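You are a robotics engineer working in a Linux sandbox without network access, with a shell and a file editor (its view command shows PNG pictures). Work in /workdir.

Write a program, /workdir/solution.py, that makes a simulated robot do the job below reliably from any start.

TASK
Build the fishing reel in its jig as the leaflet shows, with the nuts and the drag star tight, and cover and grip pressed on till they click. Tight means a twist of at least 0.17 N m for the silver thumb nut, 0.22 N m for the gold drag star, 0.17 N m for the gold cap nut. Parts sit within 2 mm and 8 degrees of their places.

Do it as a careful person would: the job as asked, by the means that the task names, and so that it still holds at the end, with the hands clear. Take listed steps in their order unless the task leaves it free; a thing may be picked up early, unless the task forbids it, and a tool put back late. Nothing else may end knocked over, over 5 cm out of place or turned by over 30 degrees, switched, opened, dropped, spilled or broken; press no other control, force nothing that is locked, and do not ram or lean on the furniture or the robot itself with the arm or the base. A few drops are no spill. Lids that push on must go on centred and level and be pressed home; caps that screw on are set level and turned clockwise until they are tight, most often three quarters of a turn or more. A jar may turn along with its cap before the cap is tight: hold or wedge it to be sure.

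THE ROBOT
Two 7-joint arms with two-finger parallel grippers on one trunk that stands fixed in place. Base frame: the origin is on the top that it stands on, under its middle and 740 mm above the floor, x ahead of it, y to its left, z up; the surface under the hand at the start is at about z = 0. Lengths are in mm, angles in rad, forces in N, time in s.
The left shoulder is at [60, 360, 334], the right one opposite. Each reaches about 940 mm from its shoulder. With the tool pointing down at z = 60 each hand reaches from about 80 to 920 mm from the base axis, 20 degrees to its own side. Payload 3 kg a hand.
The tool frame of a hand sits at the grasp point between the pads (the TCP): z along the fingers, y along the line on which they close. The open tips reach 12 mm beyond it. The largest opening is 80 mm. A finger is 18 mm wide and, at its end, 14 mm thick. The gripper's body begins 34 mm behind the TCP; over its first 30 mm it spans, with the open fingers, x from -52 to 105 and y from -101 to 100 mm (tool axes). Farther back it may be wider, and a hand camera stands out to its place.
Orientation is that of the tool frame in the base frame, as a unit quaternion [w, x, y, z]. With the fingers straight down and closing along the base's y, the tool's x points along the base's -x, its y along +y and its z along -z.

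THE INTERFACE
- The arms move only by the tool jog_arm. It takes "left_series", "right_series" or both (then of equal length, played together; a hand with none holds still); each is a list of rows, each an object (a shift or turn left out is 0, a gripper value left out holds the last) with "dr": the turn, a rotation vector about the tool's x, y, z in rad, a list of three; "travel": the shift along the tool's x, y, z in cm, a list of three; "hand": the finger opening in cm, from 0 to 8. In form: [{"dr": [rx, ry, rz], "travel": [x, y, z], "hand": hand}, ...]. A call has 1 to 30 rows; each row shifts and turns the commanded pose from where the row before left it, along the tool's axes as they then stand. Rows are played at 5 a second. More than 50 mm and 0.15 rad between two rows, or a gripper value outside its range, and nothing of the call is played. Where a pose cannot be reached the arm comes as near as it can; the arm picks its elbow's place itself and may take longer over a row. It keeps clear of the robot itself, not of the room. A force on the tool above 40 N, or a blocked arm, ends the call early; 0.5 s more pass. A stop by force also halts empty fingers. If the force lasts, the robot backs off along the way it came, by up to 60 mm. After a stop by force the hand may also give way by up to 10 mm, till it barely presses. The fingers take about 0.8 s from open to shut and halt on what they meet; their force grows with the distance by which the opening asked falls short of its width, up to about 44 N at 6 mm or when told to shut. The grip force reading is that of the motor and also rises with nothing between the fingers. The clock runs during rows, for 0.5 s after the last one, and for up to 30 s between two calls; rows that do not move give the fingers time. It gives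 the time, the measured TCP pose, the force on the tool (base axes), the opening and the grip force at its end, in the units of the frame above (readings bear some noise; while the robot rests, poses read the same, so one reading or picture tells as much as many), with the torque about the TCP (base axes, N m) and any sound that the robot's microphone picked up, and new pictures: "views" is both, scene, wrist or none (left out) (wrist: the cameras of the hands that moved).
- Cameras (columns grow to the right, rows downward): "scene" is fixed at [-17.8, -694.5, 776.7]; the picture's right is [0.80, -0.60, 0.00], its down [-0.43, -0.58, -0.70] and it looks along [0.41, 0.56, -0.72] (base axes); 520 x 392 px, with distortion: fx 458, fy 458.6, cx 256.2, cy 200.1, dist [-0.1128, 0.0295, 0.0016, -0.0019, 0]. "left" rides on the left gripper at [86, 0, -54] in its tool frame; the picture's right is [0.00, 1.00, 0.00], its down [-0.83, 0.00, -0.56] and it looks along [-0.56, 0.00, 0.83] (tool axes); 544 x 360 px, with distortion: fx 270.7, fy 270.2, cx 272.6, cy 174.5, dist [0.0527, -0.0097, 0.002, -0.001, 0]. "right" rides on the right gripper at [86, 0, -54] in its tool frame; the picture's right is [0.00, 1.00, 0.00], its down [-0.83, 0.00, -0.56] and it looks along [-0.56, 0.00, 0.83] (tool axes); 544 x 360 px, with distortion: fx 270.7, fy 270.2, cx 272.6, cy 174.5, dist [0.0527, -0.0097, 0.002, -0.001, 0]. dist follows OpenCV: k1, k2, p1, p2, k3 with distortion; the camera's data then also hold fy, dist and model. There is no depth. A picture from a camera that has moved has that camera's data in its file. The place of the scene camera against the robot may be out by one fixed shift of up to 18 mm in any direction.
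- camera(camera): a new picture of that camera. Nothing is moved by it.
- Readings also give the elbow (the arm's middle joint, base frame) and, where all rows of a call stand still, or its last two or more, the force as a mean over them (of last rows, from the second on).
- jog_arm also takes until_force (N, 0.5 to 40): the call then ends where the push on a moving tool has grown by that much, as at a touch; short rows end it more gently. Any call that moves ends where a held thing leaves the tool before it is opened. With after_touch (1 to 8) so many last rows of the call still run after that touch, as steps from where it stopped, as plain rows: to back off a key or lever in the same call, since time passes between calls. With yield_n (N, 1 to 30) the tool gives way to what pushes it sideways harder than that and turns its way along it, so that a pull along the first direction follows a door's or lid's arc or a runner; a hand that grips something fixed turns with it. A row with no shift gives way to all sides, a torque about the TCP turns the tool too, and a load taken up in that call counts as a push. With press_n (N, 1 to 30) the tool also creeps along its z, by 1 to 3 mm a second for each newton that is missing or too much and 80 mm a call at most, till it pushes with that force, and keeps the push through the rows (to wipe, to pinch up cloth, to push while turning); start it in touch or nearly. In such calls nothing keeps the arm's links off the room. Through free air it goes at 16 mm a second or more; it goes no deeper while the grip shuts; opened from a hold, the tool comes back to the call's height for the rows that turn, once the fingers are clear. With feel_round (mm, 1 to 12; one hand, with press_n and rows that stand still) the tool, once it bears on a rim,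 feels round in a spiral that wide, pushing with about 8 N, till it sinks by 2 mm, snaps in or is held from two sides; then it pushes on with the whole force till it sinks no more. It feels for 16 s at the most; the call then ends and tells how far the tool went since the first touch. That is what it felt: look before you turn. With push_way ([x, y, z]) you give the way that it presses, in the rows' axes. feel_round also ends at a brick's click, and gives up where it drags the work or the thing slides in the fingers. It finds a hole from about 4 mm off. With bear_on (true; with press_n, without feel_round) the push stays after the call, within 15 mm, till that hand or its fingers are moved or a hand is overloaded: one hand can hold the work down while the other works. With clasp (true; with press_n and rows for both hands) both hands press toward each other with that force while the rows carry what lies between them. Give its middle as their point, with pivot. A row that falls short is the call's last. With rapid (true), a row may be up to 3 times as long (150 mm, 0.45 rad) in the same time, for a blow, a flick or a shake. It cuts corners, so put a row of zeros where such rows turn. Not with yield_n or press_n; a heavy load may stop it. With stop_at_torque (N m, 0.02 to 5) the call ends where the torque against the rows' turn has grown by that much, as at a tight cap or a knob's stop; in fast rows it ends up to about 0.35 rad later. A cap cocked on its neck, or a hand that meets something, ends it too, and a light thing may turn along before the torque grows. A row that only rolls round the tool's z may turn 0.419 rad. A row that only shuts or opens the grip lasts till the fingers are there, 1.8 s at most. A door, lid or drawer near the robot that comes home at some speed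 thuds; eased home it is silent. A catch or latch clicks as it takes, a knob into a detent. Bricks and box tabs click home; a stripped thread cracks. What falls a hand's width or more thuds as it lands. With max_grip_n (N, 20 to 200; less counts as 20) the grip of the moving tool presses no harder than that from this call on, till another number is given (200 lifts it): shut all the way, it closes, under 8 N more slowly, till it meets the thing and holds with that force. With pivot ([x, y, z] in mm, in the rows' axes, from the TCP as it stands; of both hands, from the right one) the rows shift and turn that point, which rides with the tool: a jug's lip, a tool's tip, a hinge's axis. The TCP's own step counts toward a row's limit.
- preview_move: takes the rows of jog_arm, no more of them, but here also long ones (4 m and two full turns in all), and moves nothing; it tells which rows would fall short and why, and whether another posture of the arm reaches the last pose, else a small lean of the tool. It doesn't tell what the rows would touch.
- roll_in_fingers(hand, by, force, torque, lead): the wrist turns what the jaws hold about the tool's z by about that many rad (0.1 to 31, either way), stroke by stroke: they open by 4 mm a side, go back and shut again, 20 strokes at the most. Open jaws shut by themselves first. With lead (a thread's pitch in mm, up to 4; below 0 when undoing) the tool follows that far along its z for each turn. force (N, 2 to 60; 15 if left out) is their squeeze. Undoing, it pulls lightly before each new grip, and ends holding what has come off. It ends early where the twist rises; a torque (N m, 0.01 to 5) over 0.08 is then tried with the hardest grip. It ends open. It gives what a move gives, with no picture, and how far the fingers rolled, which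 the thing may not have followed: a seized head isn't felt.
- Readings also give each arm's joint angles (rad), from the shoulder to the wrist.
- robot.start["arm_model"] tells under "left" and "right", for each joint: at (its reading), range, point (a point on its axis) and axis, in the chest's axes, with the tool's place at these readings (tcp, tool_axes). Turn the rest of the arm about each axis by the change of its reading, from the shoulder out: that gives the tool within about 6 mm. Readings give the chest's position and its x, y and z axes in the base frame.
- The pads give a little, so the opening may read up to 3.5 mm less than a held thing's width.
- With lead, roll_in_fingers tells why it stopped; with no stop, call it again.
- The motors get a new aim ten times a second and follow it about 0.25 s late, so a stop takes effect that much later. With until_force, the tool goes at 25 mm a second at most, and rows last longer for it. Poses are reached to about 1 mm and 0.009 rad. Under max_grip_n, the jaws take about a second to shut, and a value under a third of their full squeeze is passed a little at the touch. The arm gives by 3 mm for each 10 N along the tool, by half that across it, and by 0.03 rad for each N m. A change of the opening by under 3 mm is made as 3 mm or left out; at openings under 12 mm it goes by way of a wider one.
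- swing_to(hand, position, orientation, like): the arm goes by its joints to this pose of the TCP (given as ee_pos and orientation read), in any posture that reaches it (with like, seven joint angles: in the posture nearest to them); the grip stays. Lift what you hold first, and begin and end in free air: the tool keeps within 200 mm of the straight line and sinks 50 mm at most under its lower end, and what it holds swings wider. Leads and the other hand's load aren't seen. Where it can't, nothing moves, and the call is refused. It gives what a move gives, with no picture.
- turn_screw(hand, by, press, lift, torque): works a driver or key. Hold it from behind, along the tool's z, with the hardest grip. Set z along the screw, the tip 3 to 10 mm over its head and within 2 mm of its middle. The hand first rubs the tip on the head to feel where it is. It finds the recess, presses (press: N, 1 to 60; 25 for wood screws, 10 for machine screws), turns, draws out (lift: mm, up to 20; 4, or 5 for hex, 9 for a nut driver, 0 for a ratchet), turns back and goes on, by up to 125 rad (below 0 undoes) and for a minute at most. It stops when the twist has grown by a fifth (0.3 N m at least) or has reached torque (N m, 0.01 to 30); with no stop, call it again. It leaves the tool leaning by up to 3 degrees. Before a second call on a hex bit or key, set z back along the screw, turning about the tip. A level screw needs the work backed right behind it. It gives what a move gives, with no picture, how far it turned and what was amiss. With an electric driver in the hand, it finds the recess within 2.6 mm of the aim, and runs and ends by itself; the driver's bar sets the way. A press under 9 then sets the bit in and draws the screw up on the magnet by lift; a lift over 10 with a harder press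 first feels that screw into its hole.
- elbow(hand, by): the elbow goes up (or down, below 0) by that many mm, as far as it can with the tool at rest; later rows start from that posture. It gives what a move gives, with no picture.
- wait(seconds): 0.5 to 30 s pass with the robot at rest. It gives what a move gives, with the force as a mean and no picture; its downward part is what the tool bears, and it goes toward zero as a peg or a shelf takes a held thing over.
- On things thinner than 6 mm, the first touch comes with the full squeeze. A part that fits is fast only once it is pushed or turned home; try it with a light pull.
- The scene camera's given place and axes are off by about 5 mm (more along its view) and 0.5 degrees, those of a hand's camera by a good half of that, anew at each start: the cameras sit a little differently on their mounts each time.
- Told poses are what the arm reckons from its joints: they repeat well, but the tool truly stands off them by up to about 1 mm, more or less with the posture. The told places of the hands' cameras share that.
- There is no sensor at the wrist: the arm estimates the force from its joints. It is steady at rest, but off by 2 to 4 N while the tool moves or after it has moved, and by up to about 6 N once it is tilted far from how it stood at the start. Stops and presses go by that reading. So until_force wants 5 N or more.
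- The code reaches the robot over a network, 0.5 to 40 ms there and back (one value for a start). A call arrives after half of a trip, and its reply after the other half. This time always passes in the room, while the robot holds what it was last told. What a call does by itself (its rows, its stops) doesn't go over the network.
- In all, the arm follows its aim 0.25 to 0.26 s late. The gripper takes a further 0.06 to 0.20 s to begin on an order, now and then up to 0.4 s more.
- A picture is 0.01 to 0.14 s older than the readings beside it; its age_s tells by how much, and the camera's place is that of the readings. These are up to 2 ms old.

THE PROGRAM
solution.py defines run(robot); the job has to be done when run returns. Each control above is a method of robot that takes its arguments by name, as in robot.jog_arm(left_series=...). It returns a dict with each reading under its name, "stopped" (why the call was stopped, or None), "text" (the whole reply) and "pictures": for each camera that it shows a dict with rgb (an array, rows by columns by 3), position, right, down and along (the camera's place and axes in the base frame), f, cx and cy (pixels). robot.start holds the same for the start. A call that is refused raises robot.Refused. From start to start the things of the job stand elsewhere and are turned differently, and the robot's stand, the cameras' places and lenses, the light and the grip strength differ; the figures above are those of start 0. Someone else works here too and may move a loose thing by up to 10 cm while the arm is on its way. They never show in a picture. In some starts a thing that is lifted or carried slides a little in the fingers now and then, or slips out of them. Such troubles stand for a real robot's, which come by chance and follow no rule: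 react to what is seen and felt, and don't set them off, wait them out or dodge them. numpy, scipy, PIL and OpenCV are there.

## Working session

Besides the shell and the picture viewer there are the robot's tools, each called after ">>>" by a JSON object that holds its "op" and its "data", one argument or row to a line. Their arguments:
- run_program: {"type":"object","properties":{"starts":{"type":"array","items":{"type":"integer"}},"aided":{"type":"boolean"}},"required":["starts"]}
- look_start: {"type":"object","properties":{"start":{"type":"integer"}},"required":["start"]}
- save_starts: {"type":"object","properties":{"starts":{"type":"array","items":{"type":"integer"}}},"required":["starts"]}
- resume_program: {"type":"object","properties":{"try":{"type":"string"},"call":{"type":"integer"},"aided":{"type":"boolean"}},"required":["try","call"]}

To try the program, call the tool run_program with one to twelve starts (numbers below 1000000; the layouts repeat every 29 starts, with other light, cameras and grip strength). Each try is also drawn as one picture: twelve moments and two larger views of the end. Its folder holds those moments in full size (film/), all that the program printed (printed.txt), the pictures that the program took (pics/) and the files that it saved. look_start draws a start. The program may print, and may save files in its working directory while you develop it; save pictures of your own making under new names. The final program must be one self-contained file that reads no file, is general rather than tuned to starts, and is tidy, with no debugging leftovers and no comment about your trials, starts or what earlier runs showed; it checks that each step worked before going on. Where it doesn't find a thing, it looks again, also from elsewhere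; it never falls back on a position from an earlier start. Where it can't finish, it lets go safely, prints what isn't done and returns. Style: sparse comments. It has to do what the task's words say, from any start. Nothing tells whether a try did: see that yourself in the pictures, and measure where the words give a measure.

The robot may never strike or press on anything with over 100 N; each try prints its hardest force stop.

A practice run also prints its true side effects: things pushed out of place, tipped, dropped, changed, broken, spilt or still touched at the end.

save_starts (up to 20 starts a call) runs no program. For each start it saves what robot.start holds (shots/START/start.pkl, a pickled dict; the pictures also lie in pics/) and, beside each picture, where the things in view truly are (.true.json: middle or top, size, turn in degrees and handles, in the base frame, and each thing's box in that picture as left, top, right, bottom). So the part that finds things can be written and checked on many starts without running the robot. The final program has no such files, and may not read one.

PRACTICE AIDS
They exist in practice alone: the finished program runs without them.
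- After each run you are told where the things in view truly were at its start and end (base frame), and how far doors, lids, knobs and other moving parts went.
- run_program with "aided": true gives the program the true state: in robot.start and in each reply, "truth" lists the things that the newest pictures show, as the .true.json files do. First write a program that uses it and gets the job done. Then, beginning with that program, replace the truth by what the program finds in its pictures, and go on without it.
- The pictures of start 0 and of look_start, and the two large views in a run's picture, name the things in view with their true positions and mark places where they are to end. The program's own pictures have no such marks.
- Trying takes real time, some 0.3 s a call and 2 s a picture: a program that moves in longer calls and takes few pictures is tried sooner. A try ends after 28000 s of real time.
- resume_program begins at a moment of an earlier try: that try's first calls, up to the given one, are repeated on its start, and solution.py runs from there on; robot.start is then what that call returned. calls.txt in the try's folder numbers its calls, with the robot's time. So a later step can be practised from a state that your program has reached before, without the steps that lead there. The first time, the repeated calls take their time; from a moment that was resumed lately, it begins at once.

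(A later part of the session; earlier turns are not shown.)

```bash
cd /workdir; ls -la dev; wc -l dev/*.py; cat dev/build.sh
```

```text
total 156
drwxr-xr-x 3 agent agent  4096 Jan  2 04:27 .
drwxr-xr-x 8 agent agent  4096 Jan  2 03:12 ..
-rw-r--r-- 1 agent agent 10260 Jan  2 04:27 arm.py
-rw-r--r-- 1 agent agent  6089 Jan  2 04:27 bench.py
-rwxr-xr-x 1 agent agent   248 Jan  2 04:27 build.sh
-rw-r--r-- 1 agent agent  4047 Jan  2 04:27 devlib.py
-rw-r--r-- 1 agent agent   740 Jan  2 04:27 devrun.py
-rw-r--r-- 1 agent agent  1378 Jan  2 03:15 fake.py
-rw-r--r-- 1 agent agent  8600 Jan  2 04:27 find.py
-rw-r--r-- 1 agent agent  1786 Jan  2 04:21 geo.py
-rw-r--r-- 1 agent agent  3394 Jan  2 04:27 hand.py
-rw-r--r-- 1 agent agent  3367 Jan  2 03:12 kin.py
-rw-r--r-- 1 agent agent  3095 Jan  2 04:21 load.py
-rw-r--r-- 1 agent agent  5111 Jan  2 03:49 match.py
-rw-r--r-- 1 agent agent   737 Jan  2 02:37 mos.py
drwxr-xr-x 2 agent agent  4096 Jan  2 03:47 old
-rw-r--r-- 1 agent agent  4633 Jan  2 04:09 parts.py
-rw-r--r-- 1 agent agent  8009 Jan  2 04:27 plan.py
-rw-r--r-- 1 agent agent  4042 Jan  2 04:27 room.py
-rw-r--r-- 1 agent agent  5320 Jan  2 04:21 scout.py
-rw-r--r-- 1 agent agent  9625 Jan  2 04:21 shape.py
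-rw-r--r-- 1 agent agent  2989 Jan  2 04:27 steps.py
-rw-r--r-- 1 agent agent  1315 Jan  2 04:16 t_find.py
-rw-r--r-- 1 agent agent  7769 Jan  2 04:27 view.py
-rw-r--r-- 1 agent agent  9644 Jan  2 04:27 work.py
   197 dev/arm.py
   120 dev/bench.py
    48 dev/devlib.py
    15 dev/devrun.py
    23 dev/fake.py
   149 dev/find.py
    76 dev/geo.py
    65 dev/hand.py
    61 dev/kin.py
    38 dev/load.py
    95 dev/match.py
    12 dev/mos.py
    64 dev/parts.py
   131 dev/plan.py
    82 dev/room.py
    99 dev/scout.py
   163 dev/shape.py
    57 dev/steps.py
    15 dev/t_find.py
   141 dev/view.py
   171 dev/work.py
  1822 total
#!/bin/bash
cd /workdir/dev; : > ../solution.py
for f in geo shape parts steps view hand kin room arm match find scout plan bench work "$@"; do cat $f.py >> ../solution.py; printf '\n\n' >> ../solution.py; done
python3 -m py_compile ../solution.py
```

```bash
cd /workdir/dev; cat geo.py shape.py parts.py steps.py
```

```text
from collections import namedtuple
from functools import cache, cached_property, reduce
from itertools import product

import cv2
import numpy as np
from scipy import ndimage
from scipy.optimize import linear_sum_assignment
from scipy.sparse.csgraph import dijkstra
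from scipy.spatial import ConvexHull, cKDTree
from scipy.spatial.transform import Rotation

X, Y, Z = np.eye(3)
DOWN = np.diag([-1.0, 1.0, -1.0])
deg = np.radians


def unit(v):
    return v / np.maximum(np.linalg.norm(v, axis=-1, keepdims=True), 1e-9)


def wrap(a, period=2 * np.pi):
    return (a + period / 2) % period - period / 2


def skew(v):
    return np.array([[0, -v[2], v[1]], [v[2], 0, -v[0]], [-v[1], v[0], 0]])


def turn(v):
    return Rotation.from_rotvec(np.array(v, float)).as_matrix()


def rotvec(rot):
    return Rotation.from_matrix(rot).as_rotvec()


def align(a, b):
    """The smallest turn that takes the direction a to b."""
    axis = np.cross(a, b)
    angle = np.arctan2(np.linalg.norm(axis), np.dot(a, b))
    return turn(unit(axis if axis.any() else np.cross(a, [0.6, 0.8, 0.1])) * angle)


def pose(place=(0, 0, 0), rot=np.eye(3)):
    t = np.tile(np.eye(4), (*np.broadcast_shapes(np.shape(place)[:-1], rot.shape[:-2]), 1, 1))
    t[..., :3, :3], t[..., :3, 3] = rot, place
    return t


def spin(angle):
    return pose(rot=turn(np.multiply.outer(angle, Z)))


def inv(t):
    return np.linalg.inv(t)


def apply(t, points):
    return points @ t[:3, :3].T + t[:3, 3]


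def shifted(t, by):
    return pose(t[..., :3, 3] + by, t[..., :3, :3])


def tilt_of(t):
    return np.arccos(np.clip(t[..., 2, 2], -1, 1))


def yaw_of(t):
    return np.arctan2(t[1, 0] - t[0, 1], t[0, 0] + t[1, 1])


def lattice(*axes):
    return np.stack(np.meshgrid(*axes, indexing="ij"), -1).astype(float)
GOLD, SILVER, BLACK, BRAID, WOOD, OTHER = range(6)
OUTLOOKS = np.array([[np.sqrt(1 - z * z) * np.cos(2.39996 * i), np.sqrt(1 - z * z) * np.sin(2.39996 * i), z]
                     for i, z in enumerate(np.linspace(-1, 1, 240))])


def circle(r, x=0.0, y=0.0):
    a = np.linspace(0, 2 * np.pi, int(np.clip(4 * r, 20, 120)), endpoint=False)
    return np.c_[x + r * np.cos(a), y + r * np.sin(a)]


def oblong(dx, dy, x=0.0, y=0.0):
    return np.array([[-dx, -dy], [dx, -dy], [dx, dy], [-dx, dy]]) / 2 + [x, y]


def hull(*outlines):
    return cv2.convexHull(np.vstack(outlines).astype(np.float32))[:, 0].astype(float)


def prism(material, outline, foot, top):
    return material, outline, np.array([[0.0, foot], [0.0, top]])


def lathe(material, *profile, at=(0.0, 0.0)):
    """A turned body from (radius, height) pairs, bottom first."""
    widest = max(r for r, _ in profile)
    return material, circle(widest, *at), np.array(profile, float) - [widest, 0]


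def rod(material, radius, foot, top, at=(0.0, 0.0)):
    return lathe(material, (radius, foot), (radius, top), at=at)


class Shape:
    """A body made of upright convex solids; one without a material cuts a hole."""

    def __init__(self, *solids, cell=0.5, detail=90):
        self.cell, self.detail, self.slab = cell, detail, int(solids[0][0] == WOOD)
        self.clouds = [np.vstack([np.c_[o + grow * unit(o - o.mean(0)), np.full(len(o), z)] for grow, z in profile[k:k + 2]])
                       for material, o, profile in solids if material is not None for k in range(len(profile) - 1)]
        corners = np.vstack(self.clouds)
        wrapping = ConvexHull(corners)
        self.corners, self.facets = corners[wrapping.vertices], np.unique(wrapping.equations.round(3), axis=0)
        self.low, self.high = corners.min(0), corners.max(0)
        self.middle, self.radius = (self.low + self.high) / 2, np.linalg.norm(self.high - self.low) / 2
        self.origin = self.low - 2 * cell
        self.grid = np.full(np.ceil((self.high - self.low) / cell).astype(int) + 4, -1, np.int8)
        x, y, z = (self.origin[i] + (np.arange(n) + 0.5) * cell for i, n in enumerate(self.grid.shape))
        rows = []
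        for material, outline, profile in solids:
            sides = np.c_[np.roll(outline, -1, 0) - outline, np.zeros(len(outline))]
            normals = unit(np.cross(sides, Z))
            outside = reduce(np.maximum, ((x[:, None] - p[0]) * n[0] + (y - p[1]) * n[1] for p, n in zip(outline, normals)))
            grown = np.interp(z, profile[:, 1], profile[:, 0], -np.inf, -np.inf)
            self.grid[outside[..., None] < grown] = -1 if material is None else material
            rows += self.edges_of(outline, sides, normals, profile, -1 if material is None else 1)
        self.keep_open_edges(np.array(rows))
        self.sample_skin()
        self.sketches = {}

    @cached_property
    def rests(self):
        """The directions that point down when the body lies still on a flat top."""
        centre = self.origin + (np.argwhere(self.grid >= 0).mean(0) + 0.5) * self.cell
        normals, levels = self.facets[:, :3], self.facets[:, 3]
        feet = centre - (normals @ centre + levels)[:, None] * normals
        return unit(normals[(feet @ normals.T + levels).max(1) < 0.05])

    def material(self, points):
        index = np.clip(((points - self.origin) / self.cell).astype(int), 0, np.array(self.grid.shape) - 1)
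        return self.grid[index[..., 0], index[..., 1], index[..., 2]]

    def edges_of(self, outline, sides, normals, profile, sign):
        """Rows of point, tangent, the two faces' normals, sharpness and length."""
        def spread(length):
            n = max(1, round(length / (3 * self.cell)))
            return [((i + 0.5) / n, length / n) for i in range(n)]

        rises = np.diff(profile, axis=0)
        slopes = np.vstack([[0, -1], unit(rises[:, ::-1] * [1, -1]), [0, 1]])
        rows, round_one = [], np.ptp(profile[:, 0]) > 0
        for start, side, normal, before in zip(np.c_[outline, 0 * outline[:, 0]], sides, normals, np.roll(normals, 1, 0)):
            faces, last = (sign * slopes @ [n, Z] for n in (normal, before))
            for k, level in enumerate(profile @ [normal, Z]):
                size = 1 + round_one * profile[k, 0] / (np.ptp(outline[:, 0]) / 2)
                rows += [[*(start + t * side + level), *unit(side), *faces[k], *faces[k + 1], 1, length * size]
                         for t, length in spread(np.linalg.norm(side))]
            for k in np.flatnonzero(rises[:, 1] > 0):
                foot, way = np.array([profile[k], rises[k]]) @ [unit(normal + before), Z]
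                rows += [[*(start + foot + t * way), *unit(way), *faces[k + 1], *last[k + 1], normal @ before < 0.75, length]
                         for t, length in spread(np.linalg.norm(way))]
        return rows

    def keep_open_edges(self, rows):
        point, a, b, sharp = rows[:, :3], rows[:, 6:9].copy(), rows[:, 9:12].copy(), rows[:, 12] > 0
        lap = np.where(sharp, (a * b).sum(1), 0)[:, None]
        a, b = (1.3 * self.cell * (p - lap * q) / (1 - lap ** 2) for p, q in ((a, b), (b, a)))
        around = np.array([self.material(point + i * a + j * b) for i in (-1, 1) for j in (-1, 1)])
        count = (around >= 0).sum(0)
        for which, odd_one, flip in ((3, around[1] < 0, 6), (3, around[2] < 0, 9), (1, around[1] >= 0, 9), (1, around[2] >= 0, 6)):
            rows[(count == which) & odd_one & sharp, flip:flip + 3] *= -1
        mixed = (count == 2) & (around.max(0) != np.where(around < 0, 9, around).min(0))
        keep = np.where(sharp, (count % 2 == 1) | mixed, (around[0] >= 0) & (around[3] < 0))
        self.point, self.tangent, self.face_a, self.face_b = np.split(rows[keep, :12], 4, 1)
        self.sharp, self.length, self.inner = sharp[keep], rows[keep, 13], (sharp & (count > 1))[keep]

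    def sample_skin(self):
        solid = self.grid >= 0
        points = self.origin + (np.argwhere(solid & ~ndimage.binary_erosion(solid)) + 0.5) * self.cell
        spacing = max(1.5, self.cell * np.sqrt(len(points) / 1500))
        mixed = np.random.default_rng(0).permutation(len(points))
        _, keep, count = np.unique(points[mixed] // spacing, axis=0, return_index=True, return_counts=True)
        self.skin, self.skin_area = points[mixed[keep]], count * self.cell ** 2
        offsets = np.argwhere(np.ones((5, 5, 5))) - 2
        self.skin_normal = unit((self.material(self.skin[:, None] + offsets * self.cell) < 0) @ offsets.astype(float))
        self.skin_material = self.material(self.skin)
        rims = self.point[self.sharp & ~self.inner]
        shell = np.vstack([rims[np.unique(rims // (4 * self.cell), axis=0, return_index=True)[1]],
                           self.skin[np.unique(self.skin // 3.5, axis=0, return_index=True)[1]]])
        self.shell = shell[shell[:, 2] > self.clouds[0][:, 2].max() + 1] if self.slab else shell

    def hides(self, points, eye):
        """Whether the body stands between these points and the eye, all in its own frame."""
        way = unit(eye - points)
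        with np.errstate(divide="ignore", invalid="ignore"):
            a, b = (self.low - points) / way, (self.high - points) / way
        near = np.maximum(np.nanmax(np.minimum(a, b), 1), 0)
        far = np.minimum(np.nanmin(np.maximum(a, b), 1), np.linalg.norm(eye - points, axis=1))
        hit = near < far
        if hit.any():
            steps = np.linspace(0, 1, int(np.clip((far - near)[hit].max() / 1.5, 3, 60)))
            along = near[hit, None] + (far - near)[hit, None] * steps
            hit[hit] = (self.material(points[hit, None] + along[..., None] * way[hit, None]) >= 0).any(1)
        return hit

    def seen_edges(self, eye):
        """The edge points in view, and which of them lie on an outline."""
        way = eye - self.point
        a, b = (way * self.face_a).sum(1) > 0, (way * self.face_b).sum(1) > 0
        index = np.flatnonzero(np.where(self.inner, a & b, np.where(self.sharp, a | b, a != b)))
        off = self.point[index] + 1.6 * self.cell * unit(self.face_a[index] + self.face_b[index])
        index = index[~self.hides(off, eye)]
        return index, (a != b)[index]

    def seen_skin(self, eye):
        """The skin points in view, and the area that each one shows."""
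        facing = (unit(eye - self.skin) * self.skin_normal).sum(1)
        index = np.flatnonzero(facing > 0.1)
        index = index[~self.hides(self.skin[index] + 2.5 * self.cell * self.skin_normal[index], eye)]
        return index, (facing * self.skin_area)[index]

    def sketch(self, outlook):
        """A few skin and edge points as seen from one of the outlooks: point, normal or tangent, material, weight."""
        if outlook not in self.sketches:
            eye, rows = self.middle + (250 + self.radius) * OUTLOOKS[outlook], []
            skin, area = self.seen_skin(eye)
            edges, outline = self.seen_edges(eye)
            length = self.length[edges] * np.linalg.norm(np.cross(self.tangent[edges], OUTLOOKS[outlook]), axis=1)
            for table, weight in ((np.c_[self.skin, self.skin_normal, self.skin_material][skin], area),
                                  (np.c_[self.point, self.tangent, self.length][edges], length * 3 * self.cell * (1 + outline))):
                picks = np.searchsorted(np.cumsum(weight), (np.arange(self.detail) + 0.5) / self.detail * weight.sum())
                rows.append(np.c_[table[picks], np.full(self.detail, weight.sum() / self.detail)])
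            self.sketches[outlook] = np.vstack(rows).astype(np.float32)
        return self.sketches[outlook]
def polar(r, angle):
    return r * np.cos(deg(angle)), r * np.sin(deg(angle))


LONG_RODS, SHORT_RODS = [polar(44, 110), polar(44, -110)], [polar(44, 30), polar(44, -30)]
SHAFT, PIN, TUBES = (-25.0, 0.0), (62.0, 0.0), [(0.0, 22.0), (0.0, -22.0)]
STAR_ARMS = [hull(circle(3.6, 9, 0), circle(4.3, 22.7, 0)) @ turn(Z * a)[:2, :2].T for a in deg(np.arange(0, 360, 72))]


def bore(top, at=(0.0, 0.0), radius=3.1, chamfer=1.5):
    return lathe(None, (radius + chamfer, 0), (radius, chamfer), (radius, top - chamfer), (radius + chamfer, top), at=at)


SOLIDS = {
    "bush": [lathe(GOLD, (7.3, 0), (7.3, 6.2), (11, 6.2), (11, 15.7)), lathe(None, (3.3, 0), (3.3, 14), (5, 15.7))],
    "spool": [lathe(SILVER, (3, 0), (3, 5.2), (35.5, 5.2), (35.5, 7.2), (28.7, 10.2), (28.7, 61.5), (35.5, 65), (35.5, 67)),
              rod(BRAID, 28.7, 10.2, 61.5), lathe(None, (28.3, 62.7), (34, 67)),
              lathe(SILVER, (7.2, 62.7), (7.2, 71.8), (3.1, 71.8), (3.1, 91.5))],
    "pillar": [rod(SILVER, 6.5, 0, 64), bore(64)],
    "foot": [*(rod(SILVER, 6.5, 0, 64, at) for at in TUBES), prism(SILVER, oblong(5, 44, 3), 20, 44),
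             prism(SILVER, oblong(12, 20, 11), 24, 40), prism(SILVER, oblong(3.5, 91.5, 17.7), 23, 41),
             *(bore(64, at) for at in TUBES)],
    "head plate": [rod(BLACK, 52, 0, 9), rod(GOLD, 52, 3.5, 5.5), rod(SILVER, 6, 9, 58, SHAFT), prism(SILVER, oblong(7.8, 5.8, *SHAFT), 58, 65.5),
                   rod(SILVER, 2.8, 65.5, 74.6, SHAFT), *(rod(None, 2.9, 0, 9, at) for at in LONG_RODS + SHORT_RODS + [(0, 0)])],
    "nut": [lathe(SILVER, (7, 0), (7, 4), (12.6, 4), (12.6, 14)), rod(None, 2.7, 0, 14)],
    "gear": [rod(GOLD, 16.7, 0, 10), bore(10, radius=6.2, chamfer=1)],
    "pinion": [rod(SILVER, 6.5, 0, 12), bore(12, radius=3.2, chamfer=1)],
    "black washer": [rod(BLACK, 15, 0, 2.5), rod(None, 6.1, 0, 2.5)],
    "steel washer": [rod(SILVER, 15, 0, 3), rod(None, 6.3, 0, 3)],
    "sleeve": [lathe(SILVER, (15, 0), (15, 2), (9, 2), (9, 17)), rod(None, 6, 0, 17)],
    "cover": [prism(BLACK, hull(circle(21.4), circle(11.2, 25)), 0, 25), prism(None, hull(circle(19), circle(9, 25)), 0, 22),
              rod(None, 9.4, 0, 25)],
    "star": [rod(GOLD, 10.4, 0, 11.7), *(prism(GOLD, arm, 2, 10.7) for arm in STAR_ARMS), rod(None, 5.8, 0, 12)],
    "crank": [prism(SILVER, hull(circle(9, -15), circle(9, *PIN)), 0, 8), prism(None, oblong(8.3, 6.3), 0, 8),
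              rod(SILVER, 2.8, 8, 29.5, PIN)],
    "cap": [lathe(GOLD, (12.4, 0), (12.4, 10.3), (9.2, 14)), rod(None, 3, 0, 10)],
    "grip": [lathe(BLACK, (7.5, 0), (7.5, 5), (11, 5), (13.4, 8), (13.4, 28), (9.4, 32)), rod(None, 3.1, 0, 24)],
    "jig": [prism(WOOD, hull(*(circle(6, x, y) for x in (-66.5, 66.5) for y in (-66.5, 66.5))), 0, 18),
            rod(BLACK, 51.8, 18, 27), rod(None, 7.8, 20, 27), *(rod(SILVER, 2.7, 27, 110, at) for at in LONG_RODS),
            *(rod(SILVER, 2.7, 27, 97.5, at) for at in SHORT_RODS),
            *(rod(SILVER, 6.1, 18, 24.3, polar(59, a)) for a in (45, 135, 225, 315))],
    "left board": [prism(WOOD, oblong(220, 320), 0, 10), prism(WOOD, oblong(8, 16, -61, 100), 10, 33),
                   rod(WOOD, 10, 10, 18, (-70, -125)), rod(WOOD, 11, 10, 24, (55, 110)),
                   *(rod(WOOD, 2.4, 10, 22, at) for at in ((-70, -60), (-70, -5), (-78, 78), (-78, 122)))],
    "right board": [prism(WOOD, oblong(220, 320), 0, 10), *(prism(WOOD, oblong(26, 8, 68, y), 10, 18) for y in (-100, -64)),
                    *(lathe(WOOD, (10, 10), (10, 18), (4.5, 18), (4.5, 22), at=(-5, y)) for y in (125, 55, -15)),
                    rod(WOOD, 2.5, 10, 15, (-75, 125))],
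    "post": [rod(BLACK, 51, 0, 75), prism(BLACK, oblong(112, 60, 20), 75, 108), prism(BLACK, oblong(90, 56, -55), 100, 400)],
    "arm base": [prism(OTHER, hull(circle(72), oblong(26, 192, -8), oblong(2, 136, -140)), 0, 27),
                 prism(OTHER, hull(circle(66), oblong(40, 160, -30), oblong(2, 130, -140)), 27, 80)],
    "leaflet": [prism(OTHER, np.array([[0.0, 0], [193, 0], [134, 265]]), -210, 210)],
}

SEATS = {"pillar": (0, [(-70, -60, 10), (-70, -5, 10)]), "steel washer": (1, [(-5, 55, 18)]),
         "black washer": (1, [(-5, 125, 18), (-5, -15, 18)])}
LARGE = ["spool", "head plate", "foot", "crank", "cover", "star"]
SMALL = ["bush", "gear", "cap", "pillar", "pillar", "nut", "nut", "pinion", "steel washer", "sleeve",
         "black washer", "black washer", "grip"]


@cache
def shape_of(kind):
    coarse = {"post": 3.0, "arm base": 3.0, "leaflet": 4.0, "left board": 1.0, "right board": 1.0}
    return Shape(*SOLIDS[kind], cell=coarse.get(kind, 0.5), detail=500 if kind in ("jig", *coarse) else 90)
# A line along which the pads may close on a part, and the directions from which they may do so.
Site = namedtuple("Site", "at width low high azimuths cost", defaults=((0,), 0.0))
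AROUND, ACROSS = tuple(range(0, 360, 20)), (0, 180)
SITES = {
    "bush": [Site((0, 0), 22, 6.2, 15.7)],
    "spool": [Site((0, 0), 6.2, 72, 91), Site((0, 0), 71, 65, 67, cost=3)],
    "pillar": [Site((0, 0), 13, 40, 64)],
    "foot": [Site((0, 0), 57, 40, 64, ACROSS), *(Site(at, 13, 44, 64, AROUND, 4) for at in TUBES)],
    "head plate": [Site(SHAFT, 12, 25, 57, AROUND)],
    "nut": [Site((0, 0), 25, 4, 14)],
    "gear": [Site((0, 0), 34, 0, 10)],
    "pinion": [Site((0, 0), 13.6, 0, 12)],
    "black washer": [Site((0, 0), 30, 0, 2.5)],
    "steel washer": [Site((0, 0), 30, 0, 3)],
    "sleeve": [Site((0, 0), 18, 2, 17)],
    "cover": [Site((0, 0), 43, 5, 25, ACROSS), Site((0, 0), 43, 5, 25, (20, 160, 200, 340), 1)],
    "star": [Site((7, 0), 52, 2, 10.7, ACROSS)],
    "crank": [*(Site((x, 0), 18, 0, 8, ACROSS, abs(x - 14) / 15) for x in (14, 0, 32)), Site(PIN, 5.6, 10, 29, AROUND, 5)],
    "cap": [Site((0, 0), 24.8, 0, 10.3)],
    "grip": [Site((0, 0), 26.8, 8, 28)],
}
SPINS = {"foot": 1, "head plate": 1, "cover": 1, "crank": 1, "star": 5}
REVERSIBLE = ("pillar", "foot", "gear", "pinion", "black washer", "steel washer")

# The leaflet's steps. Heights are over the bench: where the part ends, and where it first meets its host.
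Step = namedtuple("Step", "kind host at seat entry lean drop finish", defaults=(0, 0, None))
STEPS = [
    Step("bush", "jig", (0, 0), 20.8, 27, -8),
    Step("spool", "bush", (0, 0), 23, 36.5, 15),
    Step("foot", "jig", (polar(44, 30)[0], 0), 27, 97.5, 60, 45),
    *(Step("pillar", "jig", at, 27, 110, 15, 25) for at in LONG_RODS),
    Step("head plate", "jig", (0, 0), 91, 115, 15),
    *(Step("nut", "jig", at, 100, 110, finish="screw") for at in LONG_RODS),
    Step("pinion", "head plate", (0, 0), 100, 115, 30, 3),
    Step("gear", "head plate", SHAFT, 100, 149, 30, 20),
    Step("black washer", "head plate", SHAFT, 110, 149, 30, 15),
    Step("steel washer", "head plate", SHAFT, 112.5, 149, 30, 15),
    Step("black washer", "head plate", SHAFT, 115.5, 149, 30, 15),
    Step("sleeve", "head plate", SHAFT, 118, 149, 30, 10),
    Step("cover", "head plate", SHAFT, 100, 113, 30, finish="click"),
    Step("star", "head plate", SHAFT, 135, 149, finish="screw"),
    Step("crank", "head plate", SHAFT, 149, 156.5, 15),
    Step("cap", "head plate", SHAFT, 157, 165.6, finish="screw"),
    Step("grip", "crank", PIN, 157, 178.5, finish="click"),
]


def usual_down(kind):
    return X if kind == "foot" else -Z


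@cache
def twins(kind, spins=None):
    """The turns of a part's own frame that leave it looking the same."""
    turns = spin(np.linspace(0, 2 * np.pi, spins or SPINS.get(kind, 36), endpoint=False))
    flip = pose(Z * shape_of(kind).high[2], turn(X * np.pi))
    return np.vstack([turns, flip @ turns]) if kind in REVERSIBLE else turns
```

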